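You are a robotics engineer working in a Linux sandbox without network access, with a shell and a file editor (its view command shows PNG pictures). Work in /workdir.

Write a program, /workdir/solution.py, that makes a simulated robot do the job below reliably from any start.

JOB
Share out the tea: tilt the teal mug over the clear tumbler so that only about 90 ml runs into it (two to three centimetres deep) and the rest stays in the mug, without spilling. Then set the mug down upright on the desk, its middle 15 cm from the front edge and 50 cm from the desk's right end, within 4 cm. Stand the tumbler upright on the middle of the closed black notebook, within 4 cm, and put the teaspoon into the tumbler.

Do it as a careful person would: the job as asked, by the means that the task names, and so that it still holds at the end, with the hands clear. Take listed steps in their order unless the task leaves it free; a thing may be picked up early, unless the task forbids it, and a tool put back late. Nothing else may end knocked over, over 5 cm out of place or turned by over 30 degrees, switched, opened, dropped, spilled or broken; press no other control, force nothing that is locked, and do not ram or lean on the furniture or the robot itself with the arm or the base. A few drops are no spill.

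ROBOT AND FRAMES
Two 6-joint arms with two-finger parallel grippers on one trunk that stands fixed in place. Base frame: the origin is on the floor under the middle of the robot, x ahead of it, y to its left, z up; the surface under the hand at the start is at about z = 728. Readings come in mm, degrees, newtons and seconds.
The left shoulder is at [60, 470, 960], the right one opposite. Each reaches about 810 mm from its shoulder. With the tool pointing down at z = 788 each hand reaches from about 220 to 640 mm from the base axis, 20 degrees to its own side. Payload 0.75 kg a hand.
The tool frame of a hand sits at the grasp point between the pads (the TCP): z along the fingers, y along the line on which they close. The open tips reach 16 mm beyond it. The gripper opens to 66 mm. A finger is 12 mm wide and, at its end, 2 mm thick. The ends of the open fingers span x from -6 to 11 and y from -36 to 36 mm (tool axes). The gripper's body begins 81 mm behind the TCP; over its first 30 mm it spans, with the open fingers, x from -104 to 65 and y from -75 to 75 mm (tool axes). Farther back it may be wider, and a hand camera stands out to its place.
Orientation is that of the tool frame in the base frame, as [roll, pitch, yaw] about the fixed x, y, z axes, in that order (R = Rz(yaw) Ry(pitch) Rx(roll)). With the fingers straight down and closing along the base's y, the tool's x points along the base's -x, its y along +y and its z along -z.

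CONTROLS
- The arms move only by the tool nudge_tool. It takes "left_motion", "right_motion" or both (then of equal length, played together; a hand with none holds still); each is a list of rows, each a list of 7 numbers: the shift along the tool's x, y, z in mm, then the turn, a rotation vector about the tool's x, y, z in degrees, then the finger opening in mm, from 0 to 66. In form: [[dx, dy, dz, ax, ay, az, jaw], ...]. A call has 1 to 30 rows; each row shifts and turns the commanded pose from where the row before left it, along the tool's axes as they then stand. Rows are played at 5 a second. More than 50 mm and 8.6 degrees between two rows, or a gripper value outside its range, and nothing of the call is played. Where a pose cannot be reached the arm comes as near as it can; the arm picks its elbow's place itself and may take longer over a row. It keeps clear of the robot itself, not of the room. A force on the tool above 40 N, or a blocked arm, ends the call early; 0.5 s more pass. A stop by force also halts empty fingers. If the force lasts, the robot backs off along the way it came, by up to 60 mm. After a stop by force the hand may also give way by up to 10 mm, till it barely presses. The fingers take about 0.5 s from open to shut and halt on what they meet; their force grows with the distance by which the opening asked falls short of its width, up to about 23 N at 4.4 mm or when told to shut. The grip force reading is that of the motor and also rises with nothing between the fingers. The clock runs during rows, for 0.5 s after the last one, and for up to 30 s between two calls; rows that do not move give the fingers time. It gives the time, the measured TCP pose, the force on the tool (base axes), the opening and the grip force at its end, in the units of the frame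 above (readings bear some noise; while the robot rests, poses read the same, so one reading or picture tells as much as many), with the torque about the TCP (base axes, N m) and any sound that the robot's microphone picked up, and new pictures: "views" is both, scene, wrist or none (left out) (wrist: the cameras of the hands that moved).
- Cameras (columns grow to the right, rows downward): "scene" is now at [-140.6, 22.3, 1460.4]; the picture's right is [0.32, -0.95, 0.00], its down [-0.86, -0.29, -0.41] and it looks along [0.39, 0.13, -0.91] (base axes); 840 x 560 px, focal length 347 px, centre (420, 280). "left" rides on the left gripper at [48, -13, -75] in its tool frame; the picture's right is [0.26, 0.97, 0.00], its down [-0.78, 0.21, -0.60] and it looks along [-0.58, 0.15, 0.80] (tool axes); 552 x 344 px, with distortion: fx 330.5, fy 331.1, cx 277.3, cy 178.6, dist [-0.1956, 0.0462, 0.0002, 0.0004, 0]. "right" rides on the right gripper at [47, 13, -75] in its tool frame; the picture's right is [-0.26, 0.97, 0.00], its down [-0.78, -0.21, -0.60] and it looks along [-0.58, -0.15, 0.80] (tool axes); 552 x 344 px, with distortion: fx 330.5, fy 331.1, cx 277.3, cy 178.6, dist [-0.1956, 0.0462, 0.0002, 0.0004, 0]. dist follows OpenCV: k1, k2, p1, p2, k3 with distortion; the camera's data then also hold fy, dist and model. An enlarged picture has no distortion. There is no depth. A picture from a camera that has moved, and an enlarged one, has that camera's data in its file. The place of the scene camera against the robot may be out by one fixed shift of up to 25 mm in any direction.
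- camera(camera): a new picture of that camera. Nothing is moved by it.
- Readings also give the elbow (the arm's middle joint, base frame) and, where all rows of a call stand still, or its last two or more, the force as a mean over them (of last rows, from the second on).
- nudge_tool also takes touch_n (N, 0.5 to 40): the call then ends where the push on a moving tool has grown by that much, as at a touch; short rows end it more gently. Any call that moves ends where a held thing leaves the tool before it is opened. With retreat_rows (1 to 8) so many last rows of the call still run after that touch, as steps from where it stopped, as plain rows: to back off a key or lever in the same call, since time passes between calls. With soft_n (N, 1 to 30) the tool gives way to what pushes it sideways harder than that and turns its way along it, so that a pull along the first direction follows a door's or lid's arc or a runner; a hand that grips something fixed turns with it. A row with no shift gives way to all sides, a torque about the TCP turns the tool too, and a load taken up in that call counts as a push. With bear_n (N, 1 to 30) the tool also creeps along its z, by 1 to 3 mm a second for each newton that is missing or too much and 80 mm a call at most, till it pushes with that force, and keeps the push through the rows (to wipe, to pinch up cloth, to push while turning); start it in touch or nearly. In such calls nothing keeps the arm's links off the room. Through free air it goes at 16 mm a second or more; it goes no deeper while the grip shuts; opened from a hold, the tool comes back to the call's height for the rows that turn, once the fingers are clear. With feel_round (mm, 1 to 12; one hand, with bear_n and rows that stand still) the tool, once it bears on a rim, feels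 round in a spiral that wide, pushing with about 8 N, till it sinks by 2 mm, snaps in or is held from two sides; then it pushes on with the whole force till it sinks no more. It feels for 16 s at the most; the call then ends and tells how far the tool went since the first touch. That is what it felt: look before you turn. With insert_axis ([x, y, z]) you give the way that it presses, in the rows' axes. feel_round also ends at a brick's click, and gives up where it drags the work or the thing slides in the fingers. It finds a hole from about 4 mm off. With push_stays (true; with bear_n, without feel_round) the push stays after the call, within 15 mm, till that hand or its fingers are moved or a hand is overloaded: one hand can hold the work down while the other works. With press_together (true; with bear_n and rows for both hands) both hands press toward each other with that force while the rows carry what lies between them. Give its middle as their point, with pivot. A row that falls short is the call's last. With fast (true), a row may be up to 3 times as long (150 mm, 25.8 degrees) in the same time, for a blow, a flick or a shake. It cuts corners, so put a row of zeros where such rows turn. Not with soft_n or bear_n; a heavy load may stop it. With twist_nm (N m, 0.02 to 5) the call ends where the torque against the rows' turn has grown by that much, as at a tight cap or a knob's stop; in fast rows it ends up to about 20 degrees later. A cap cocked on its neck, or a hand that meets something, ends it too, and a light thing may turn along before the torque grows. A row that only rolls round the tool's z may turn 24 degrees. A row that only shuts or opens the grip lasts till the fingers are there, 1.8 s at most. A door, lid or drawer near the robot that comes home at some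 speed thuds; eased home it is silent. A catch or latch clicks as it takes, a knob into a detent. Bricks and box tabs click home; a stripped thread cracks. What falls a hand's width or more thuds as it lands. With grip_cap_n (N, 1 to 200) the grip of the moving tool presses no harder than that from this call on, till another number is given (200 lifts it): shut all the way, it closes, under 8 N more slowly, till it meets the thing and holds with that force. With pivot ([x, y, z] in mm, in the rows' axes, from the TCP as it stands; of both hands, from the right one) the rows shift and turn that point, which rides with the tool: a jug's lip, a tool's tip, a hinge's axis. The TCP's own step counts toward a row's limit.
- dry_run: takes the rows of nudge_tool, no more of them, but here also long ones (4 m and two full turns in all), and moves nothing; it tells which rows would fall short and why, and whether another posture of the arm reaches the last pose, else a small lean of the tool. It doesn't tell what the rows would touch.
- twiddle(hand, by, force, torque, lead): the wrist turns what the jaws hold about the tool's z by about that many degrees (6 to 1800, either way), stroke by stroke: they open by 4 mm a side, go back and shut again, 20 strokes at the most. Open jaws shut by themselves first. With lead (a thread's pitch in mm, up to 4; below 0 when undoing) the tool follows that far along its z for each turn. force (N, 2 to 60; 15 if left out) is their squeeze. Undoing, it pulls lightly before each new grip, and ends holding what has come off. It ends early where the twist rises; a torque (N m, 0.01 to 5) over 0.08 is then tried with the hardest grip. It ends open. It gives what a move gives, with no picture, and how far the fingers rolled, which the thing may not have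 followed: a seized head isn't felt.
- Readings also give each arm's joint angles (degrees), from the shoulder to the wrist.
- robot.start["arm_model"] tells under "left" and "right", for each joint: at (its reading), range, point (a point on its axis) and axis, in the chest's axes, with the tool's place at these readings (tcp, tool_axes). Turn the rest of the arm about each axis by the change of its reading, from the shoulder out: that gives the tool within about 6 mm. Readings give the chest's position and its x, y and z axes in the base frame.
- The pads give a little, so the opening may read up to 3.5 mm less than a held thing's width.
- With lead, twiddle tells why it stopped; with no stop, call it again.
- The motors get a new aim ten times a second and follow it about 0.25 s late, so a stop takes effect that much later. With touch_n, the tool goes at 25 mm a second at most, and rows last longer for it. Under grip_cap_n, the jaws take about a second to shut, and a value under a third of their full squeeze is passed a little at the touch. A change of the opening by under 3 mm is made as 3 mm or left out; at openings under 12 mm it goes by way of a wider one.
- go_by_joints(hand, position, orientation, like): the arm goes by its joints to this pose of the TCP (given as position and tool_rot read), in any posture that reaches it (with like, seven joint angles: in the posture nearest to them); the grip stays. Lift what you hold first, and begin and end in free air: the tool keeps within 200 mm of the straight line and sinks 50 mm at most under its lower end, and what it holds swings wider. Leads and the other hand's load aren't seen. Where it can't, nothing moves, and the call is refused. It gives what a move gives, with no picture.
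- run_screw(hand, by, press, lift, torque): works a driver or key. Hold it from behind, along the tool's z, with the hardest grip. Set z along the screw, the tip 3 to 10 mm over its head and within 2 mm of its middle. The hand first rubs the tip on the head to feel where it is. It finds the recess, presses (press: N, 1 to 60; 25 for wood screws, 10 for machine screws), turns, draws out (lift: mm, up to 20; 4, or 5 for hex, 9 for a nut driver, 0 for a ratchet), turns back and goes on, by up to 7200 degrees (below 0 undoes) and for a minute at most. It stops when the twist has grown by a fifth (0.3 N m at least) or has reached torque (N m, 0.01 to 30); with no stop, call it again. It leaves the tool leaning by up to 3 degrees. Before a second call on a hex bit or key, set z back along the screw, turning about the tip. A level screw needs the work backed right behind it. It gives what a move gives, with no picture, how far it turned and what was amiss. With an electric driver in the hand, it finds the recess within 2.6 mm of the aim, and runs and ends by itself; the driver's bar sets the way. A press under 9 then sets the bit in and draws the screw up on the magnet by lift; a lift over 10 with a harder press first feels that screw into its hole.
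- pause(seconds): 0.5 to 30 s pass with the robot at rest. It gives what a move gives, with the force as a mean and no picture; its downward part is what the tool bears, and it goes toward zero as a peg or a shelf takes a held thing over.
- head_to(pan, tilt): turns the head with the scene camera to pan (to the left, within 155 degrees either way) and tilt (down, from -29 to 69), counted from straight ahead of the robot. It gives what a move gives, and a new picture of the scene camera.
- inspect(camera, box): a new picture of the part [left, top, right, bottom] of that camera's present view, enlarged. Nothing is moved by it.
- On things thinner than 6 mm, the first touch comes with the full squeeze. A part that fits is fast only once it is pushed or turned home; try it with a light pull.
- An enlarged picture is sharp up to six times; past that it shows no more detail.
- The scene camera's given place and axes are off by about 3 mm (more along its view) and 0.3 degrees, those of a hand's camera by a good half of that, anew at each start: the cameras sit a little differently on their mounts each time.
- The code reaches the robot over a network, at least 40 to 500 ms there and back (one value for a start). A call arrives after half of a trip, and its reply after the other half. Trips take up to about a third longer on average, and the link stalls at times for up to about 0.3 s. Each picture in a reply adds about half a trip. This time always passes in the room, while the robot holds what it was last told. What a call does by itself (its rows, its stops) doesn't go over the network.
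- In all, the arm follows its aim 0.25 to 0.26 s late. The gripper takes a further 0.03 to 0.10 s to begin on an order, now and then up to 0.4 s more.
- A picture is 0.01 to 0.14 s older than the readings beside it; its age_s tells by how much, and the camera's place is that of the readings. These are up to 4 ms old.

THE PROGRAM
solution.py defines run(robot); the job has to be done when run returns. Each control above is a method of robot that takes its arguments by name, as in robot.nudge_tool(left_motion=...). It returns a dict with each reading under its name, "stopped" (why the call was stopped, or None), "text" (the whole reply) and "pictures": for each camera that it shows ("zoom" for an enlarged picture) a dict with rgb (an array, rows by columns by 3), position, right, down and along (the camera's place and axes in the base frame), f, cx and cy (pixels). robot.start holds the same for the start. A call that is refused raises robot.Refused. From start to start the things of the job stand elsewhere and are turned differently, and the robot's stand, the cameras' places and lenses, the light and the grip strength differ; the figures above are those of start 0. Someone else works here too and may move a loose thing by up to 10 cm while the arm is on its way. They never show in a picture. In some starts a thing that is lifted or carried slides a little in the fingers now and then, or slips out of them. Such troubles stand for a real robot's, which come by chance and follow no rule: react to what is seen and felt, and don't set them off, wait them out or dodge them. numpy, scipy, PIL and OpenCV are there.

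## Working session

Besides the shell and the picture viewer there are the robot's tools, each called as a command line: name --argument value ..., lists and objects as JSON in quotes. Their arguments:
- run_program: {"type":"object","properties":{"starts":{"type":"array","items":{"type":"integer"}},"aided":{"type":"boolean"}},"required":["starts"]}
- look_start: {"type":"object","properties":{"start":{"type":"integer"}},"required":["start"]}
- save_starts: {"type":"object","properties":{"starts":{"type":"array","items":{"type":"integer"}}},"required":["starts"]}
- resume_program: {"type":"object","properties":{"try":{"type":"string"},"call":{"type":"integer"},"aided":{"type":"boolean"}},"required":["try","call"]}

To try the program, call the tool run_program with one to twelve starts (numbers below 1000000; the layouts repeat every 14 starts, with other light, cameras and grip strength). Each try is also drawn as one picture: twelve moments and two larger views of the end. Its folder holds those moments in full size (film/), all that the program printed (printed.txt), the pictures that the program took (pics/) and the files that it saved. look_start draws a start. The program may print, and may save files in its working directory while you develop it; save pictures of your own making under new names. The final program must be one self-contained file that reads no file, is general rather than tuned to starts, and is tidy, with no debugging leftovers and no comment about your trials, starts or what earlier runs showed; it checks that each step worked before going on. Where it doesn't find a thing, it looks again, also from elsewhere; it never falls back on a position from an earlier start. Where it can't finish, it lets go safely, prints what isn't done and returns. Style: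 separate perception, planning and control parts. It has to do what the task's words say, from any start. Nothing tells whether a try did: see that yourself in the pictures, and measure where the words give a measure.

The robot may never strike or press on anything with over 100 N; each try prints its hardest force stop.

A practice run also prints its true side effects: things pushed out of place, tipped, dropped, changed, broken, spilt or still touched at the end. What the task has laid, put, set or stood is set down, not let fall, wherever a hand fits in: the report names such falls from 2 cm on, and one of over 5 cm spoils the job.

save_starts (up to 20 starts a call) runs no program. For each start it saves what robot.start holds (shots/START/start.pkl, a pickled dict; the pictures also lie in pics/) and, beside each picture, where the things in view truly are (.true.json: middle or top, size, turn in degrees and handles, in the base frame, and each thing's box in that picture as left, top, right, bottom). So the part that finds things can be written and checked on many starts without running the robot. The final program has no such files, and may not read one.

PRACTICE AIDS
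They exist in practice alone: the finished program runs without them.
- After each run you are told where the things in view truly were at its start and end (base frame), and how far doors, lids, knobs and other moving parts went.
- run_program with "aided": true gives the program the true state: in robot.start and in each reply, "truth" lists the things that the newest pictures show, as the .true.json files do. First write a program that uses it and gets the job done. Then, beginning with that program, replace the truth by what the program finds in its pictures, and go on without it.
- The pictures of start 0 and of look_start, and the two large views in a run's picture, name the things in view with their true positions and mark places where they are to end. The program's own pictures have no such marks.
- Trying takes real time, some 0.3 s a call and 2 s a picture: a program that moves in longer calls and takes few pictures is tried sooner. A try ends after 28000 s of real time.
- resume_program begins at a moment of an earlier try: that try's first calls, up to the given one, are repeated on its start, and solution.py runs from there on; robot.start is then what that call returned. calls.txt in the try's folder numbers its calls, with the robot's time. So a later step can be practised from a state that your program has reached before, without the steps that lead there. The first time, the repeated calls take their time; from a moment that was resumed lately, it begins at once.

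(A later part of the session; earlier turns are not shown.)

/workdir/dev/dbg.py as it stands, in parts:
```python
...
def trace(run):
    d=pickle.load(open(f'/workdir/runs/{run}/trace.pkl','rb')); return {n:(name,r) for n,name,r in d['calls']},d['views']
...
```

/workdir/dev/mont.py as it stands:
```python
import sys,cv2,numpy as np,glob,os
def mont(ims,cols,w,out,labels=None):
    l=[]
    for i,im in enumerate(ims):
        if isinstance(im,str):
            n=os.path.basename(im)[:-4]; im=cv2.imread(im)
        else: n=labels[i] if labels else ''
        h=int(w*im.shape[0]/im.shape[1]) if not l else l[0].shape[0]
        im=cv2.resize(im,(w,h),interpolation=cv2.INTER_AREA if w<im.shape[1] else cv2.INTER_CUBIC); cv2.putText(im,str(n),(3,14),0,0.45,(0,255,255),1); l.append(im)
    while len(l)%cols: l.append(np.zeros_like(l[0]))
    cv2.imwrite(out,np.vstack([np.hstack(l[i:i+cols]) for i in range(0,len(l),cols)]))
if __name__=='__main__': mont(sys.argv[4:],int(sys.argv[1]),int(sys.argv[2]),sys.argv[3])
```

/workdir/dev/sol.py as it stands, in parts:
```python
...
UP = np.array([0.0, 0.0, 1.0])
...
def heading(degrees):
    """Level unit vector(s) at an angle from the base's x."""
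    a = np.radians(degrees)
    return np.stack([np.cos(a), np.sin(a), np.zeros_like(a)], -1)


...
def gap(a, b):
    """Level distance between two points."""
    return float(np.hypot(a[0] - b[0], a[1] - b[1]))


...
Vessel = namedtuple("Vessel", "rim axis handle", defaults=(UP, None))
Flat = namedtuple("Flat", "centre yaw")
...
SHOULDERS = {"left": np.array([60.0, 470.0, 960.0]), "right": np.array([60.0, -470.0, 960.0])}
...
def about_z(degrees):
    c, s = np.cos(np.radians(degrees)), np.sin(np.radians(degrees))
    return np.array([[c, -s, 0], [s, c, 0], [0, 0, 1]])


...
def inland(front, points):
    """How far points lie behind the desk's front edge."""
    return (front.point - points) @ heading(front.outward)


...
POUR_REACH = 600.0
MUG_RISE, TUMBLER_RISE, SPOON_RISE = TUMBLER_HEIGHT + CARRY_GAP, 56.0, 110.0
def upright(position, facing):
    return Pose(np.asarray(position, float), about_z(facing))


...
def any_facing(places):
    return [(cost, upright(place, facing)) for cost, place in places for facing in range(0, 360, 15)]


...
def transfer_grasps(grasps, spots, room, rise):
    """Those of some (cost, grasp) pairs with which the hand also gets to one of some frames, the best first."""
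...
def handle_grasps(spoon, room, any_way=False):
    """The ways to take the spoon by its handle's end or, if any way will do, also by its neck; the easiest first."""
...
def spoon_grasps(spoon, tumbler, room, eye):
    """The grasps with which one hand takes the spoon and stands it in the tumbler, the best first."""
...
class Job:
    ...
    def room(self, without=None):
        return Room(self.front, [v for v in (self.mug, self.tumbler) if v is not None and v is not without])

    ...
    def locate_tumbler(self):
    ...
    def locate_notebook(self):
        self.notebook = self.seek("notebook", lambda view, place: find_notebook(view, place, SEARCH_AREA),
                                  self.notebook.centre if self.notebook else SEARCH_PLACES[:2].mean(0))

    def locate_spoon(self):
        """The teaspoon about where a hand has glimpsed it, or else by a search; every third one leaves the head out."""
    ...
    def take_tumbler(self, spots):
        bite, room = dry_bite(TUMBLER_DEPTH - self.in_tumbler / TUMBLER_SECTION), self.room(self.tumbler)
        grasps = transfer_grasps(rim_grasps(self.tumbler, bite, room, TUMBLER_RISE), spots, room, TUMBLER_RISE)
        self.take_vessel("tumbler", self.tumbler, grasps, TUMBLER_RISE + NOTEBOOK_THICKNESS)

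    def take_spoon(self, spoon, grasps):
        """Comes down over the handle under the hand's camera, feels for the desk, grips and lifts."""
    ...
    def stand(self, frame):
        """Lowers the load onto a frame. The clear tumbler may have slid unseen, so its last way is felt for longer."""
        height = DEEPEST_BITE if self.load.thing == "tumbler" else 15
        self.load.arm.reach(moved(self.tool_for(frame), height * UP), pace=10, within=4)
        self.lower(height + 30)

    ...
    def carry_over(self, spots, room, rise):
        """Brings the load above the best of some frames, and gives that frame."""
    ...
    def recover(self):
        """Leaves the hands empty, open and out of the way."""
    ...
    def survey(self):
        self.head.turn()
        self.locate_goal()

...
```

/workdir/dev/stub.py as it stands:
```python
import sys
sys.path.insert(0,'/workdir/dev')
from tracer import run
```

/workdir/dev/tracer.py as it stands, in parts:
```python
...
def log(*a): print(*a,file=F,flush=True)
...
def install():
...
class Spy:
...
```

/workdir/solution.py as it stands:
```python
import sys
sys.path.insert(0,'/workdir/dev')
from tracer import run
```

```bash
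cd /workdir/dev; cat > stage2.py <<'E'
"""dev: moves the tumbler far off and the spoon to the platform, then runs the program"""
import sol,tracer,numpy as np,traceback,pickle
from sol import *
from tracer import log,ST,fmt
def run(robot):
    tracer.F=open('log.txt','w'); ST['views']=[]; ST['all']=[]; ST['clock']=0; tracer.install()
    spy=tracer.Spy(robot); job=Job(spy)
    try:
        job.recover(); job.survey(); job.recover(); job.locate_notebook(); job.locate_tumbler()
        for a in (45,0,90,20):
          try:
            place=job.tumbler.rim+100*heading(a); along,across,_=np.abs((place-job.notebook.centre)@about_z(job.notebook.yaw))
            if max(along-105,across-77)<45 or gap(place,SHOULDERS['right'])<POUR_REACH+12 or inland(job.front,place)>265: continue
            spots=any_facing([(0.0,place)]); job.take_tumbler(spots); job.stand(job.carry_over(spots,job.room(job.tumbler),TUMBLER_RISE)); print('tumbler staged',place.round()); break
          except Mishap as e: print('staging',e); job.recover()
        job.recover(); job.locate_tumbler()
        spoon=job.locate_spoon(); room=job.room(); tum=Vessel(job.notebook.centre+90.7*UP)
        for a,l in product((180,135,225),(60,95)):
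          try:
            p=Flat(spoon.centre+l*heading(a),spoon.yaw)
            if min(inland(job.front,p.centre+x*heading(p.yaw)) for x in (-70,70))<20 or spoon_grasps(p,tum,room,job.head.position): continue
            spots=[(0.0,upright(p.centre,p.yaw))]; G=transfer_grasps(handle_grasps(spoon,room,True),spots,room,SPOON_RISE)
            if not G: continue
            job.take_spoon(spoon,G); job.stand(job.carry_over(spots,room,SPOON_RISE)); print('spoon staged',p.centre.round()); break
          except Mishap as e: print('staging',e); job.recover(); spoon=job.locate_spoon()
        job.recover(); log('=========== staged')
        spy.start=spy.pause(seconds=0.5); sol.run(spy)
    except Exception: log(traceback.format_exc()); print(traceback.format_exc()[-400:])
    finally: pickle.dump(dict(calls=ST['all'],views=dict(ST['views'])),open('trace.pkl','wb'))
E
sed 's/tracer/stage2/' stub.py > ../solution.py; cat ../solution.py
```

```text
import sys
sys.path.insert(0,'/workdir/dev')
from stage2 import run
```

run_program --starts '[3,11,12]'

```text
start 3: the program ran to its end; ended at 368 s after 207 calls; force stops 17, the hardest at 52 N; side effects: none; picture: runs/047_start3/film.png
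truly, at the start (base frame, mm): mug middle [407.0, -176.0, 775.0], turned 176.0 degrees; tumbler middle [445.0, -37.0, 774.0], turned 7.0 degrees; desk front top [385.0, -100.0, 728.0], turned -90.0 degrees; notebook middle [378.0, 135.0, 734.0], turned 93.0 degrees; teaspoon middle [452.0, 296.0, 735.0], turned -56.0 degrees
truly, at the end (base frame, mm): mug middle [473.0, -173.0, 775.0], turned 168.0 degrees; tumbler middle [504.0, -100.0, 774.0], turned 41.0 degrees; desk front top [385.0, -100.0, 728.0], turned -90.0 degrees; notebook middle [378.0, 135.0, 734.0], turned 93.0 degrees; teaspoon middle [452.0, 296.0, 735.0], turned -56.0 degrees; memory card middle [546.0, -168.0, 729.0], turned -78.0 degrees; enter key middle [584.0, -110.0, 736.0], slid to -0.0 (shut 0.0, open 2.0); keypad point key middle [584.0, -92.0, 736.0], slid to -0.0 (shut 0.0, open 2.0); keypad zero key middle [583.0, -66.0, 736.0], slid to -0.0 (shut 0.0, open 2.0); keypad equals key middle [603.0, -109.0, 738.0], slid to -0.0 (shut 0.0, open 2.0); keypad three key middle [602.0, -92.0, 738.0], slid to -0.0 (shut 0.0, open 2.0); keypad two key middle [602.0, -74.0, 738.0], slid to -0.0 (shut 0.0, open 2.0); right key middle [583.0, -34.0, 736.0], slid to -0.0 (shut 0.0, open 2.0); keypad plus key middle [621.0, -109.0, 739.0], slid to -0.0 (shut 0.0, open 2.0); keypad one key middle [602.0, -56.0, 738.0], slid to -0.0 (shut 0.0, open 2.0); keypad six key middle [621.0, -91.0, 739.0], slid to -0.0 (shut 0.0, open 2.0)
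truly, parts that move: right speaker power switch turns from -11 (shut) to 11 (open) degrees: -11 at the start, -11 to -11 on the way, -11 at the end; monitor power button slides from 0 (shut) to 2 (open) mm: -0 at the start, -0 to -0 on the way, -0 at the end; right mouse button slides from 0 (shut) to 1 (open) mm: -0 at the start, -0 to -0 on the way, -0 at the end; scroll wheel turns from 0 (shut) to 360 (open) degrees: 0 at the start, 0 to 0 on the way, 0 at the end; left mouse button slides from 0 (shut) to 1 (open) mm: -0 at the start, -0 to -0 on the way, -0 at the end; input two gain knob turns from 0 (shut) to 270 (open) degrees: 0 at the start, 0 to 0 on the way, 0 at the end; monitor mix knob turns from 0 (shut) to 270 (open) degrees: 135 at the start, 135 to 135 on the way, 135 at the end; input one gain knob turns from 0 (shut) to 270 (open) degrees: 0 at the start, 0 to 0 on the way, 0 at the end
 force on the tool passed its limit at 40 N (the readings are from after the stop).
While sharing the tea: the right arm was stopped in row 7 (right hand): the force on the tool passed its limit at 46 N (the readings are from after the stop).
While sharing the tea: the right arm was stopped in row 6 (right hand): the force on the tool passed its limit at 52 N (the readings are from after the stop).
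While sharing the tea: the right arm was stopped in row 4 (right hand): the force on the tool passed its limit at 45 N (the readings are from after the stop).
While sharing the tea: the right arm was stopped in row 5 (right hand): the force on the tool passed its limit at 40 N (the readings are from after the stop).
While sharing the tea: the right arm was stopped in row 5 (right hand): the force on the tool passed its limit at 40 N (the readings are from after the stop).
While sharing the tea: the right arm was stopped in row 6 (right hand): the force on the tool passed its limit at 46 N (the readings are from after the stop).
While sharing the tea: the right arm was stopped in row 6 (right hand): the force on the tool passed its limit at 40 N (the readings are from after the stop).
While sharing the tea: the right arm was stopped in row 6 (right hand): the force on the tool passed its limit at 40 N (the readings are from after the stop).
While sharing the tea: the right arm was stopped in row 6 (right hand): the force on the tool passed its limit at 40 N (the readings are from after the stop).
While sharing the tea: the right arm was stopped in row 6 (right hand): the force on the tool passed its limit at 40 N (the readings are from after the stop).
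While sharing the tea: the right arm was stopped in row 6 (right hand): the force on the tool passed its limit at 40 N (the readings are from after the stop).
While sharing the tea: the right arm was stopped in row 8 (right hand): the force on the tool passed its limit at 40 N (the readings are from after the stop).
While sharing the tea: the right arm was stopped in row 5 (right hand): the force on the tool passed its limit at 40 N (the readings are from after the stop).
While sharing the tea: the right arm was stopped in row 6 (right hand): the force on the tool passed its limit at 41 N (the readings are from after the stop).
While sharing the tea: the mug met nothing where it should have.
Not done: sharing the tea, setting down the mug, standing the tumbler on the notebook, putting the teaspoon into the tumbler

start 11: the program ran to its end; ended at 413 s after 211 calls; force stops 0; side effects: none; picture: runs/047_start11/film.png
truly, at the start (base frame, mm): mug middle [297.0, -190.0, 775.0], turned 62.0 degrees; tumbler middle [305.0, -33.0, 774.0], turned -82.0 degrees; desk front top [335.0, -100.0, 728.0], turned -90.0 degrees; notebook middle [385.0, 107.0, 734.0], turned -90.0 degrees; teaspoon middle [311.0, 321.0, 735.0], turned 77.0 degrees; space bar middle [529.0, 143.0, 736.0], slid to -0.0 (shut 0.0, open 2.0); altgr key middle [530.0, 74.0, 736.0], slid to -0.0 (shut 0.0, open 2.0); menu key middle [531.0, 50.0, 736.0], slid to -0.0 (shut 0.0, open 2.0); memory card middle [496.0, -168.0, 729.0], turned -78.0 degrees; m key middle [548.0, 117.0, 738.0], slid to -0.0 (shut 0.0, open 2.0); comma key middle [549.0, 100.0, 738.0], slid to -0.0 (shut 0.0, open 2.0); right ctrl key middle [531.0, 27.0, 736.0], slid to -0.0 (shut 0.0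, open 2.0); n key middle [548.0, 135.0, 738.0], slid to -0.0 (shut 0.0, open 2.0); point key middle [549.0, 82.0, 738.0], slid to -0.0 (shut 0.0, open 2.0); b key middle [547.0, 152.0, 738.0], slid to -0.0 (shut 0.0, open 2.0); slash key middle [549.0, 64.0, 738.0], slid to -0.0 (shut 0.0, open 2.0)
truly, at the end (base frame, mm): mug middle [355.0, -272.0, 775.0], turned 146.0 degrees; tumbler middle [381.0, 110.0, 787.0], turned -83.0 degrees; desk front top [335.0, -100.0, 728.0], turned -90.0 degrees; notebook middle [385.0, 107.0, 734.0], turned -90.0 degrees; teaspoon middle [380.0, 96.0, 809.0], turned 67.0 degrees; microfibre cloth middle [379.0, 694.0, 731.0], its own corners [[213.0, 864.0, 731.0], [211.0, 540.0, 732.0], [534.0, 532.0, 731.0], [536.0, 855.0, 733.0]], 100% lying open; condenser microphone middle [550.0, -530.0, 738.0], turned 87.0 degrees; headphone volume knob middle [668.0, -490.0, 849.0], turned to 0.0 degrees (shut 0.0, open 270.0); wireless mouse middle [595.0, -338.0, 752.0], turned -104.0 degrees; main volume knob middle [673.0, -461.0, 842.0], turned to 45.0 degrees (shut 0.0, open 270.0); mouse pad middle [580.0, -346.0, 729.0], turned -98.0 degrees; right mouse button middle [620.0, -360.0, 762.0], slid to -0.0 (shut 0.0, open 1.0)
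truly, parts that move: space bar slides from 0 (shut) to 2 (open) mm: -0 at the start, -0 to -0 on the way, -0 at the end; altgr key slides from 0 (shut) to 2 (open) mm: -0 at the start, -0 to -0 on the way, -0 at the end; menu key slides from 0 (shut) to 2 (open) mm: -0 at the start, -0 to -0 on the way, -0 at the end; m key slides from 0 (shut) to 2 (open) mm: -0 at the start, -0 to -0 on the way, -0 at the end; comma key slides from 0 (shut) to 2 (open) mm: -0 at the start, -0 to -0 on the way, -0 at the end; right ctrl key slides from 0 (shut) to 2 (open) mm: -0 at the start, -0 to -0 on the way, -0 at the end; n key slides from 0 (shut) to 2 (open) mm: -0 at the start, -0 to -0 on the way, -0 at the end; point key slides from 0 (shut) to 2 (open) mm: -0 at the start, -0 to -0 on the way, -0 at the end
spoon staged [250. 322. 728.]
The tumbler holds 89 ml.
The job is done.

start 12: the program ran to its end; ended at 310 s after 171 calls; force stops 0; side effects: none; picture: runs/047_start12/film.png
truly, at the start (base frame, mm): mug middle [294.0, -145.0, 775.0], turned 61.0 degrees; tumbler middle [379.0, 14.0, 774.0], turned 138.0 degrees; desk front top [335.0, -50.0, 728.0], turned -90.0 degrees; notebook middle [323.0, 187.0, 734.0], turned 74.0 degrees; teaspoon middle [269.0, 402.0, 735.0], turned 129.0 degrees; memory card middle [496.0, -118.0, 729.0], turned -78.0 degrees; enter key middle [534.0, -59.0, 736.0], slid to -0.0 (shut 0.0, open 2.0); keypad point key middle [534.0, -42.0, 736.0], slid to -0.0 (shut 0.0, open 2.0); keypad equals key middle [553.0, -59.0, 738.0], slid to -0.0 (shut 0.0, open 2.0); keypad zero key middle [533.0, -15.0, 736.0], slid to -0.0 (shut 0.0, open 2.0); keypad three key middle [553.0, -41.0, 738.0], slid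 to -0.0 (shut 0.0, open 2.0); keypad two key middle [552.0, -24.0, 738.0], slid to -0.0 (shut 0.0, open 2.0); monitor power button middle [671.0, -165.0, 868.0], slid to -0.0 (shut 0.0, open 2.0); keypad plus key middle [571.0, -59.0, 739.0], slid to -0.0 (shut 0.0, open 2.0); right key middle [533.0, 16.0, 736.0], slid to -0.0 (shut 0.0, open 2.0); keypad one key middle [552.0, -6.0, 738.0], slid to -0.0 (shut 0.0, open 2.0)
truly, at the end (base frame, mm): mug middle [358.0, -228.0, 775.0], turned -172.0 degrees; tumbler middle [327.0, 189.0, 787.0], turned 142.0 degrees; desk front top [335.0, -50.0, 728.0], turned -90.0 degrees; notebook middle [323.0, 187.0, 734.0], turned 74.0 degrees; teaspoon middle [315.0, 185.0, 808.0], turned 12.0 degrees; microfibre cloth middle [379.0, 744.0, 731.0], its own corners [[213.0, 914.0, 731.0], [211.0, 590.0, 732.0], [534.0, 582.0, 731.0], [536.0, 905.0, 733.0]], 100% lying open; condenser microphone middle [550.0, -480.0, 738.0], turned 87.0 degrees; headphone volume knob middle [668.0, -440.0, 849.0], turned to 0.0 degrees (shut 0.0, open 270.0); main volume knob middle [673.0, -411.0, 842.0], turned to 45.0 degrees (shut 0.0, open 270.0); headphone plug middle [678.0, -442.0, 822.0], turned -100.0 degrees; ctrl key middle [527.0, 308.0, 736.0], slid to -0.0 (shut 0.0, open 2.0)
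truly, parts that move: enter key slides from 0 (shut) to 2 (open) mm: -0 at the start, -0 to -0 on the way, -0 at the end; keypad point key slides from 0 (shut) to 2 (open) mm: -0 at the start, -0 to -0 on the way, -0 at the end; keypad equals key slides from 0 (shut) to 2 (open) mm: -0 at the start, -0 to -0 on the way, -0 at the end; keypad zero key slides from 0 (shut) to 2 (open) mm: -0 at the start, -0 to -0 on the way, -0 at the end; keypad three key slides from 0 (shut) to 2 (open) mm: -0 at the start, -0 to -0 on the way, -0 at the end; keypad two key slides from 0 (shut) to 2 (open) mm: -0 at the start, -0 to -0 on the way, -0 at the end; monitor power button slides from 0 (shut) to 2 (open) mm: -0 at the start, -0 to -0 on the way, -0 at the end; keypad plus key slides from 0 (shut) to 2 (open) mm: -0 at the start, -0 to -0 on the way, -0 at the end
The tumbler holds 84 ml.
The job is done.
```

```bash
cd /workdir/runs/047_start3; head -5 printed.txt | cut -c1-220; grep -n "staged" log.txt; grep -v " n=2 " log.txt | cut -c1-190 | sed -n '14,150p'
```

```text
While sharing the tea: the rim has slid too far in the fingers.
While sharing the tea: the right arm was stopped in row 4 (right hand): the force on the tool passed its limit at 40 N (the readings are from after the stop).
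While sharing the tea: the right arm was stopped in row 5 (right hand): the force on the tool passed its limit at 40 N (the readings are from after the stop).
While sharing the tea: the right arm was stopped in row 7 (right hand): the force on the tool passed its limit at 46 N (the readings are from after the stop).
While sharing the tea: the right arm was stopped in row 6 (right hand): the force on the tool passed its limit at 52 N (the readings are from after the stop).
29:=========== staged
  [12] find_rim: rim[ 426.9 -169.8  824.9] tilt 0.6@-90 h177 q=0.76 pic=11
  [12] find_edge: [ 271.  -186.6  728. ] out -183.0 q=0.00 pic=11
  goal [ 409.6 -272.9  728. ]
recover [12] 
  [13] r n=25 at [ 393.2 -318.4 1029.1] err [-1.8 -1.7  0.2] w=66.0 f=4.3 t=37
  [14] r n=25 at [ 291.7 -422.3 1051. ] err [-0.9 -1.7  1.9] w=66.0 f=3.9 t=43
  [15] find_notebook: [374.8 131.1 741. ] yaw 3 q=0.70 m=0.94 pic=15
  [16] find_tumbler_on: None q=0.22 pic=16
  [17] find_tumbler: rim[444.7 -39.3 818.7] tilt 0.0@-179 hNone q=0.92 pic=17
  [18] find_tumbler: rim[445.1 -39.3 818.7] tilt 0.0@153 hNone q=0.88 pic=18
recover [18] 
  [19] find_tumbler: rim[445.1 -39.3 818.7] tilt 0.0@157 hNone q=0.90 pic=19
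  [20] find_spoon: [456.5 292.4 728. ] yaw 306 q=0.99 m=0.79 pic=20
  [20] search_spoon: [456.5 292.4 728. ] yaw 306 q=0.99 m=0.79 pic=20
recover [20] 
=========== staged
recover [21] 
  [22] camera_shift: [ 8.3 10.4 13.6] q=0.82 pic=22
  [22] camera_shift: [ 8.3 10.4 13.6] q=0.82 pic=22
locate_goal [22] 
  [24] find_mug: rim[ 425.2 -178.6  824. ] tilt 0.0@0 h177 q=0.93 pic=24
  [26] camera_shift: [ 4.3  6.6 13.6] q=0.85 pic=26
  [26] find_edge: [ 552.9 -763.6  728. ] out -89.1 q=0.00 pic=26
  [27] camera_shift: [ 8.2 10.4 13.7] q=0.82 pic=27
  [28] r n=25 at [ 396.4 -320.4 1030.9] err [ 1.8 -1.   0.5] w=66.0 f=-5.5 t=80
  [29] r n=25 at [ 447.5 -177.6  952. ] err [ 0.3  0.6 -1. ] w=66.0 f=0.6 t=86
  [31] find_mug: rim[ 425.  -178.6  824. ] tilt 0.0@0 h177 q=0.92 pic=31
  [31] find_rim: rim[ 426.9 -170.   824.7] tilt 1.0@-90 h177 q=0.74 pic=30
  [31] find_edge: [ 271.  -186.3  728. ] out -183.1 q=0.00 pic=30
  goal [ 409.4 -272.9  728. ]
recover [31] 
  [32] r n=24 at [ 393.3 -317.2 1028.9] err [-2.6 -0.1  0.8] w=66.0 f=1.5 t=94
  [33] r n=24 at [ 291.4 -420.6 1052.5] err [-1.2 -0.   3.4] w=66.0 f=4.6 t=99
share_tea [33] 
  [35] find_mug: rim[ 425.1 -178.5  824. ] tilt 0.0@0 h177 q=0.93 pic=35
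  [36] find_tumbler: rim[444.7 -39.3 818.7] tilt 0.0@-145 hNone q=0.96 pic=36
  [37] find_tumbler: rim[445.  -39.2 818.7] tilt 0.0@140 hNone q=0.87 pic=37
  [38] tea_in_mug: 149.4 q=1.00 pic=38
take_vessel [38] 
  choose mug 28 right face 107 lean -12
  [39] r n=19 at [ 422.  -144.8  879.2] err [-0.3 -3.5 -6.4] w=40.0 f=1.2 t=108
  [40] find_rim: rim[ 421.6 -170.8  823.9] tilt 0.9@-139 h177 q=0.77 pic=40
  [41] r n=6 at [ 420.3 -134.   848. ] err [ 1.5 -0.4  0.1] w=40.0 f=6.6 t=110
  [42] find_rim: rim[ 419.9 -172.3  825.1] tilt 1.0@-121 h177 q=0.61 pic=42
  [43] r n=6 at [ 415.8 -135.1  817.6] err [-1.3 -0.   0.5] w=40.0 f=6.2 t=113
  [44] find_rim: rim[ 418.  -173.8  827.4] tilt 0.9@70 h177 q=0.90 pic=44
  [45] r n=4 at [ 414.7 -136.   804.8] err [-0.4  0.6  0.8] w=40.0 f=5.3 t=115
  [46] r n=3 at [ 415.  -136.2  804.3] err [-0.  -0.9 -0.6] w=4.8 f=8.9 t=116
  [47] r n=22 at [ 411.9 -135.4  913.9] err [ -3.1   0.8 -11.1] w=4.8 f=-13.9 t=122
  [48] find_gripped_mug: rim[ 416.8 -172.3  936. ] tilt 1.0@-51 hNone q=0.93 pic=48
  grip [ 36.5  -5.8 -22.6] [ -1.2 -11.  -56.2] drift [-7.2  4.7  3.4]
pour [48] 
  [49] r n=15 at [441.1  39.  956.1] err [ 4.  -0.5  4.8] w=3.6 f=-2.1 t=127
  [50] find_gripped_mug: rim[442.8   3.5 943.6] tilt 33.4@-86 hNone q=0.95 pic=50
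  grip [36.3 -4.6 -9.1] [ -0.9  -8.4 -56.7] drift [-7.2  4.7  3.4]
MISHAP in pour the rim has slid too far in the fingers
MISHAP in share_tea the rim has slid too far in the fingers
recover [50] 
put_back [50] 
  [51] find_gripped_mug: rim[443.    3.4 943.3] tilt 33.4@-86 hNone q=0.93 pic=51
  grip [36.5 -4.4 -8.9] [ -0.9  -8.2 -56.7] drift [-7.2  4.7  3.4]
  [52] r n=3 at [440.2  37.4 966.3] err [-0.9 -1.6 -7.9] w=3.7 f=-11.5 t=131
stand_mug [52] 
  [53] r n=16 at [ 430.3 -142.1  939.4] err [-2.3  1.4  3.6] w=3.7 f=-7.2 t=136
  [54] find_gripped_mug: rim[ 432.3 -179.5  948.1] tilt 0.9@-100 hNone q=0.88 pic=54
  grip [37.1 -4.4 -9.3] [ -0.8  -8.2 -56.7] drift [-7.2  4.7  3.4]
  [55] r n=9 at [ 425.9 -138.   870.9] err [0.6 0.2 7.7] w=3.7 f=2.3 t=140
  [56] find_gripped_mug: rim[ 427.5 -174.9  880. ] tilt 0.7@-135 hNone q=0.87 pic=56
  grip [36.6 -4.7 -9.4] [ -0.9  -8.3 -56.7] drift [-7.2  4.7  3.4]
  [57] find_held_mug: rim[ 433.5 -180.8  875.1] tilt 0.6@82 hNone q=0.87 pic=57
  sighted grip [38.3 -6.  -9.2] [  0.1  -9.  -56.6] drift [-6.9  4.2  5.4]
stand [57] 
  [58] r n=7 at [ 426.8 -138.3  834.7] err [-0.1 -1.  -0.5] w=3.7 f=1.6 t=144
  [70] r n=3 at [ 427.4 -136.8  818.3] err [0.2 0.8 1.6] w=39.8 f=-3.7 t=158
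  [71] r n=10 at [ 425.6 -135.3  901.2] err [-1.8  1.5 -2.1] w=39.8 f=-9.2 t=161
  [72] r n=19 at [ 287.4 -417.1 1053.4] err [-5.2  3.5  4.3] w=39.8 f=3.6 t=166
share_tea [72] 
  [74] find_mug: rim[ 434.5 -180.5  824. ] tilt 0.0@0 h168 q=0.95 pic=74
  [75] find_tumbler: rim[445.2 -39.2 818.7] tilt 0.0@119 hNone q=0.86 pic=75
  [76] tea_in_mug: 149.5 q=1.00 pic=76
take_vessel [76] 
  choose mug 27 right face 98 lean -12
  [77] r n=19 at [ 443.6 -148.8  877.4] err [ 6.1 -5.4 -8.2] w=39.8 f=2.6 t=176
  [78] find_rim: rim[ 431.4 -172.   823.4] tilt 0.6@-160 h168 q=0.75 pic=78
  [79] r n=7 at [ 432.5 -135.5  847.2] err [-2.  -0.7 -0.2] w=39.8 f=5.6 t=179
  [80] find_rim: rim[ 429.2 -173.9  825.5] tilt 0.4@60 h168 q=0.66 pic=80
  [81] r n=6 at [ 432.4 -136.3  819.2] err [0.1 0.4 1.7] w=39.8 f=5.6 t=182
  [82] find_rim: rim[ 428.7 -175.1  825.1] tilt 1.5@-104 h168 q=0.88 pic=82
  [83] r n=4 at [ 433.1 -138.9  802.5] err [ 1.4 -1.   0.8] w=39.8 f=5.7 t=184
  [84] r n=3 at [ 433.2 -139.   802. ] err [ 0.2 -0.2  0.1] w=5.4 f=6.8 t=185
  [85] r n=22 at [ 430.3 -139.1  910.9] err [ -2.9  -0.1 -11.8] w=5.4 f=-14.0 t=190
  [86] r n=4 at [ 433.2 -140.2  923.5] err [ 0.  -1.2  0.8] w=5.3 f=-13.6 t=192
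  [87] find_gripped_mug: rim[ 431.7 -177.9  945.2] tilt 5.1@-158 hNone q=0.86 pic=87
  grip [ 36.6  -4.9 -23. ] [ -1.4  -7.  -56.8] drift [-5.8  5.5  1.1]
pour [87] 
  [88] r n=15 at [439.8  39.7 958.5] err [3.6 0.  7.5] w=5.1 f=-8.6 t=197
  [89] find_gripped_mug: rim[442.6  -3.3 957. ] tilt 33.7@-80 hNone q=0.83 pic=89
  grip [ 36.5  -4.8 -22.5] [ -1.6  -7.8 -56.7] drift [-5.8  5.5  1.1]
  [90] find_tumbler: rim[444.7 -39.2 818.7] tilt 0.0@-179 hNone q=0.91 pic=90
  [91] find_held_mug: rim[449.5  -7.9 950.6] tilt 32.2@-81 hNone q=0.78 pic=91
  sighted grip [ 39.1  -4.1 -22.6] [ -0.1  -7.4 -56.8] drift [-6.   2.5  6.2]
STOPPED stopped in row 4 (right hand): the force on the tool passed its limit at 40 N (the readings are from after the stop); the commanded pose is now the measured one | 201.9
  [92] r n=8 at [434.4  34.8 920.7] err [ 4.6 -3.  -6. ] w=5.1 f=-5.2 t=202
MISHAP in pour the right arm was stopped in row 4 (right hand): the force on the tool passed its limit at 40 N (the readings are from after the stop)
MISHAP in share_tea the right arm was stopped in row 4 (right hand): the force on the tool passed its limit at 40 N (the readings are from after the stop)
recover [92] 
put_back [92] 
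  [93] find_gripped_mug: rim[436.5  -9.4 915.9] tilt 34.6@-78 hNone q=0.85 pic=93
  grip [ 39.   -5.6 -20.8] [ -1.2  -7.5 -56.8] drift [-6.   2.5  6.2]
STOPPED stopped in row 3 (right hand): the force on the tool passed its limit at 40 N (the readings are from after the stop); the commanded pose is now the measured one | 205.3
  [94] r n=6 at [429.7  33.4 915. ] err [ -4.7  -1.4 -54. ] w=5.1 f=1.1 t=205
stand_mug [94] 
  [95] r n=15 at [ 434.3 -142.   920.7] err [-8.4  0.9 -3.2] w=4.9 f=-6.7 t=209
  [96] find_gripped_mug: rim[ 435.9 -179.9  939.6] tilt 1.4@-110 hNone q=0.85 pic=96
  grip [ 37.1  -5.  -19.8] [ -0.7  -6.1 -57. ] drift [-6.   2.5  6.2]
  [97] r n=8 at [ 442.2 -132.8  896.2] err [ 5.7  9.5 40.8] w=6.1 f=30.7 t=213
STOPPED stopped in row 5 (right hand): the force on the tool passed its limit at 40 N (the readings are from after the stop); the commanded pose is now the measured one | 215.0
  [98] r n=6 at [ 443.2 -134.4  893.2] err [ 6.7  7.9 37.8] w=5.4 f=4.0 t=215
MISHAP in stand_mug the right arm was stopped in row 5 (right hand): the force on the tool passed its limit at 40 N (the readings are from after the stop)
MISHAP in put_back the right arm was stopped in row 5 (right hand): the force on the tool passed its limit at 40 N (the readings are from after the stop)
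MISHAP in recover the right arm was stopped in row 5 (right hand): the force on the tool passed its limit at 40 N (the readings are from after the stop)
recover [98] 
put_back [98] 
  [99] find_gripped_mug: rim[ 442.5 -171.7  918.3] tilt 1.4@-105 hNone q=0.89 pic=99
  grip [ 36.  -7. -26.] [  0.2  -9.5 -56.5] drift [-6.   2.5  6.2]
stand [99] 
STOPPED stopped in row 7 (right hand): the force on the tool passed its limit at 46 N (the readings are from after the stop); the commanded pose is now the measured one | 219.1
  [100] r n=13 at [ 441.7 -132.5  881. ] err [11.3  9.  61.8] w=4.9 f=5.1 t=219
MISHAP in stand the right arm was stopped in row 7 (right hand): the force on the tool passed its limit at 46 N (the readings are from after the stop)
MISHAP in put_back the right arm was stopped in row 7 (right hand): the force on the tool passed its limit at 46 N (the readings are from after the stop)
MISHAP in recover the right arm was stopped in row 7 (right hand): the force on the tool passed its limit at 46 N (the readings are from after the stop)
recover [100] 
put_back [100] 
  [101] find_gripped_mug: rim[ 443.5 -171.9  903.2] tilt 16.0@-6 hNone q=0.65 pic=101
  grip [ 37.3 -11.3 -23. ] [ -2.8 -26.1 -50.9] drift [-6.   2.5  6.2]
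stand [101] 
STOPPED stopped in row 6 (right hand): the force on the tool passed its limit at 52 N (the readings are from after the stop); the commanded pose is now the measured one | 222.4
```

View /workdir/runs/047_start3/film.png

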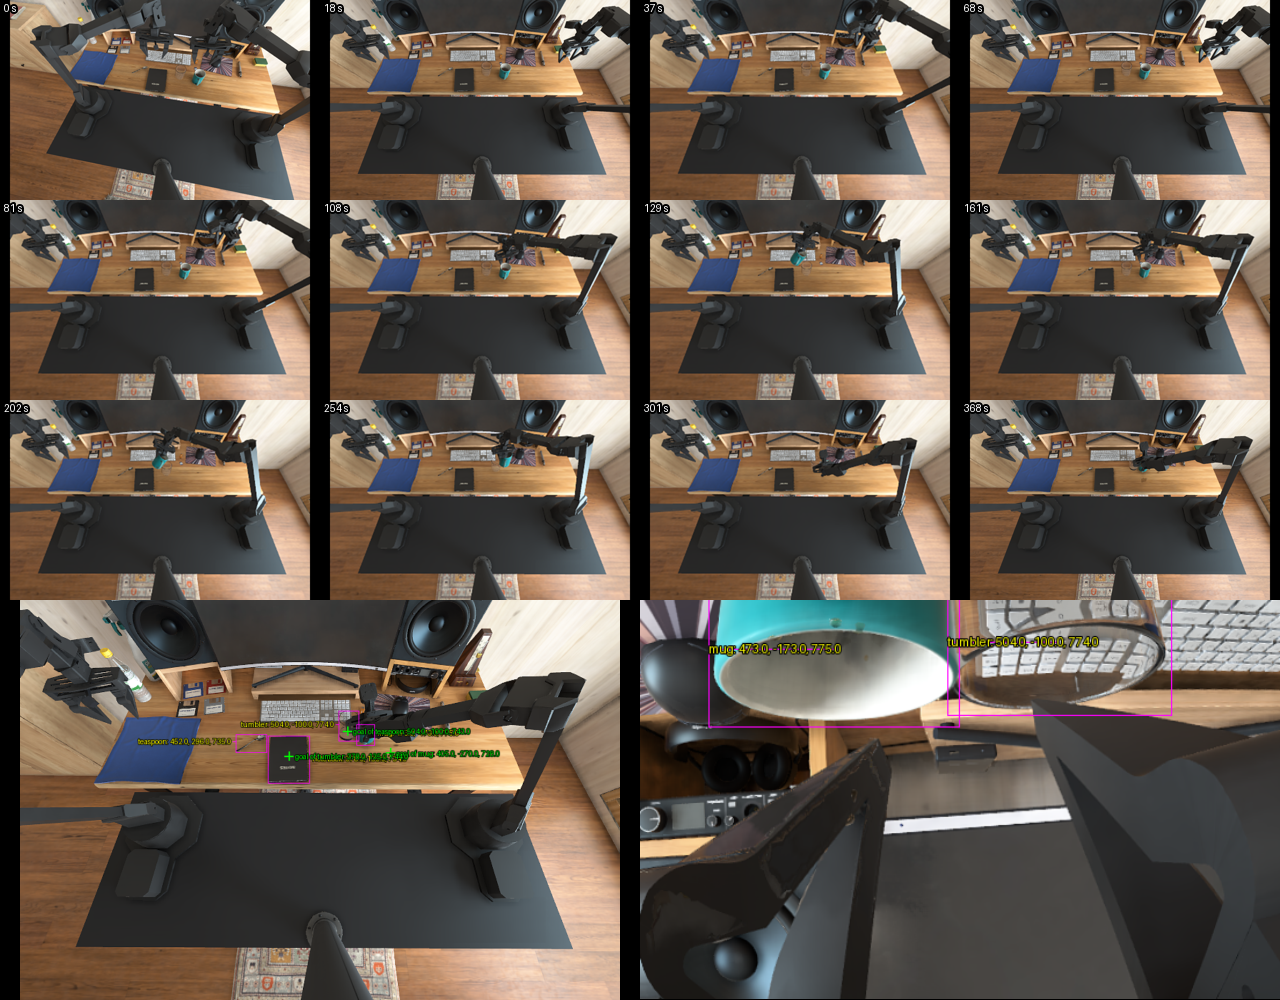

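```bash
cd /workdir/dev; cp v29.py ../solution.py; cat > t92.py <<'E'
from dbg import *
C,V=trace('047_start3')
for n in range(84,112):
    nm,r=C[n]
    if 'right_position' in r: print(n,nm,r['clock'],np.array(r['right_position']),np.delete(r['right_joint angles'],2),'F',np.array(r['right_force']),r['right_torque'],r['right_width'],(r.get('stopped') or '')[:20])
print(C[92][1]['text'][:900]); print(C[94][1]['text'][:900])
E
python t92.py; cat showt.py; python showt.py 047_start3 3 600 89 90 91 93 96 99
```

```text
84 nudge_tool 185.1 [ 433.2 -139.   802. ] [ 44.5  34.9  90.8 -10.2  44.9  43.3] F [-2.1  0.   6.8] [0.03, 0.31, -0.08] 5.4 
85 nudge_tool 190.3 [ 430.3 -139.1  910.9] [44.5 25.6 83.4 -7.4 62.8 39.7] F [  2.2   2.  -14. ] [0.36, -0.26, 0.04] 5.4 
86 nudge_tool 191.9 [ 433.2 -140.2  923.5] [44.4 24.4 83.1 -8.1 63.2 39.3] F [  1.7   2.2 -13.6] [0.41, -0.18, -0.02] 5.3 
88 nudge_tool 197.2 [439.8  39.7 958.5] [47.3 42.5 50.3 22.3 61.9 33. ] F [-20.9 -20.9  -8.6] [0.08, -0.23, -0.12] 5.1 
92 nudge_tool 201.9 [434.4  34.8 920.7] [46.6 42.5 57.9 26.7 56.3 28.8] F [-8.9 -9.7 -5.2] [0.14, -0.06, -0.05] 5.1 stopped in row 4 (ri
94 nudge_tool 205.3 [429.7  33.4 915. ] [46.6 42.4 59.2 27.7 56.1 28.4] F [4.6 4.2 1.1] [-0.12, 0.12, 0.09] 5.1 stopped in row 3 (ri
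95 nudge_tool 209.4 [ 434.3 -142.   920.7] [42.5 26.8 79.1 -3.5 68.2 33.2] F [15.8 15.3 -6.7] [0.37, -0.06, -0.04] 4.9 
97 nudge_tool 213.4 [ 442.2 -132.8  896.2] [42.9 28.3 81.8 -4.5 60.5 34.8] F [-2.8  1.1 30.7] [-0.71, 0.46, -0.15] 6.1 
98 nudge_tool 215.0 [ 443.2 -134.4  893.2] [42.8 28.6 81.9 -4.8 60.2 34.8] F [3.2 2.8 4. ] [-0.48, 0.16, -0.06] 5.4 stopped in row 5 (ri
100 nudge_tool 219.1 [ 441.7 -132.5  881. ] [43.5 28.8 84.2 -6.2 56.6 36.2] F [-1.4 -2.1  5.1] [0.0, -0.09, 0.02] 4.9 stopped in row 7 (ri
102 nudge_tool 222.4 [ 436.1 -129.6  880. ] [ 46.7  26.   90.8 -15.7  48.6  44.5] F [-1.8  1.1 11.7] [-0.12, 0.11, 0.02] 5.1 stopped in row 6 (ri
104 nudge_tool 225.5 [ 433.2 -130.9  879.8] [ 46.7  26.1  90.4 -14.8  50.1  43.7] F [-4.6 -3.3  2.6] [0.15, -0.08, 0.05] 4.8 stopped in row 4 (ri
106 nudge_tool 229.2 [ 436.1 -130.6  879.7] [ 45.9  27.1  88.2 -12.5  52.3  41.2] F [2.3 2.1 4.1] [-0.06, 0.35, -0.03] 4.8 stopped in row 5 (ri
108 nudge_tool 232.9 [ 438.5 -129.5  879.6] [ 45.4  28.4  85.8 -10.7  54.8  39.3] F [5.2 7.1 6.1] [-0.23, 0.46, -0.07] 4.8 stopped in row 5 (ri
110 nudge_tool 236.2 [ 438.4 -127.5  873.9] [ 47.2  27.   90.6 -17.7  48.   46.7] F [ -9.5 -10.8  -4.9] [0.24, -0.12, 0.0] 4.1 stopped in row 6 (ri
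clock: 201.9
left_position: [289.5, 519.0, 1049.1]
left_tool_rot: [-178.8, 0.5, -168.1]
left_force: [0.4, -0.3, -0.6]
left_torque: [-0.01, 0.0, 0.01]
left_width: 66.0
left_grasp_force: 0.0
left_joint angles: [-13.1, -23.8, 0.0, 115.7, 1.2, 87.7, -1.3]
left_elbow: [-5.0, 455.0, 1258.1]
right_position: [434.4, 34.8, 920.7]
right_tool_rot: [146.5, 4.8, -174.0]
right_force: [-8.9, -9.7, -5.2]
right_torque: [0.14, -0.06, -0.05]
right_width: 5.1
right_grasp_force: 25.8
right_joint angles: [46.6, 42.5, 0.0, 57.9, 26.7, 56.3, 28.8]
right_elbow: [228.8, -291.0, 1140.9]
right joints allow a turn about the tool's z of: [140.0, -200.0]
chest position: [0.0, -0.1, 960.0]
chest axes: [[1.0, 0.0, -0.0001], [0.0, 1.0, 0.0], [0.0001, 0.0, 1.0]]
head pan, tilt: [0.0, 66.0]
stops so far: 1, the hardest at 40 N
stopped in row 4 (right hand): the force on the tool passed its limit at 40 N (the readings are f
clock: 205.3
left_position: [289.4, 519.0, 1049.1]
left_tool_rot: [-178.8, 0.5, -168.1]
left_force: [0.6, -0.1, -1.2]
left_torque: [0.0, -0.01, 0.01]
left_width: 66.0
left_grasp_force: 0.1
left_joint angles: [-13.1, -23.8, 0.0, 115.7, 1.2, 87.7, -1.3]
left_elbow: [-5.0, 455.0, 1258.1]
right_position: [429.7, 33.4, 915.0]
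right_tool_rot: [146.5, 3.6, -174.0]
right_force: [4.6, 4.2, 1.1]
right_torque: [-0.12, 0.12, 0.09]
right_width: 5.1
right_grasp_force: 25.6
right_joint angles: [46.6, 42.4, 0.0, 59.2, 27.7, 56.1, 28.4]
right_elbow: [228.9, -290.9, 1142.1]
right joints allow a turn about the tool's z of: [140.0, -200.0]
chest position: [0.0, -0.1, 960.0]
chest axes: [[1.0, 0.0, -0.0001], [0.0, 1.0, 0.0], [0.0001, 0.0, 1.0]]
head pan, tilt: [0.0, 66.0]
stops so far: 2, the hardest at 40 N
stopped in row 3 (right hand): the force on the tool passed its limit at 40 N (the readings are from 
import sys
from dbg import *
C,V=trace(sys.argv[1]); cols=int(sys.argv[2]); w=int(sys.argv[3]); ims=[]
for n in sys.argv[4:]:
    im=list(C[int(n)][1]['pictures'].values())[0]['rgb'][:,:,::-1].copy()
    im=cv2.resize(im,(w,int(im.shape[0]*w/im.shape[1])),interpolation=cv2.INTER_AREA); cv2.putText(im,n,(4,18),0,0.6,(0,255,255),2); ims.append(im)
grid(ims,cols,w=w)
```

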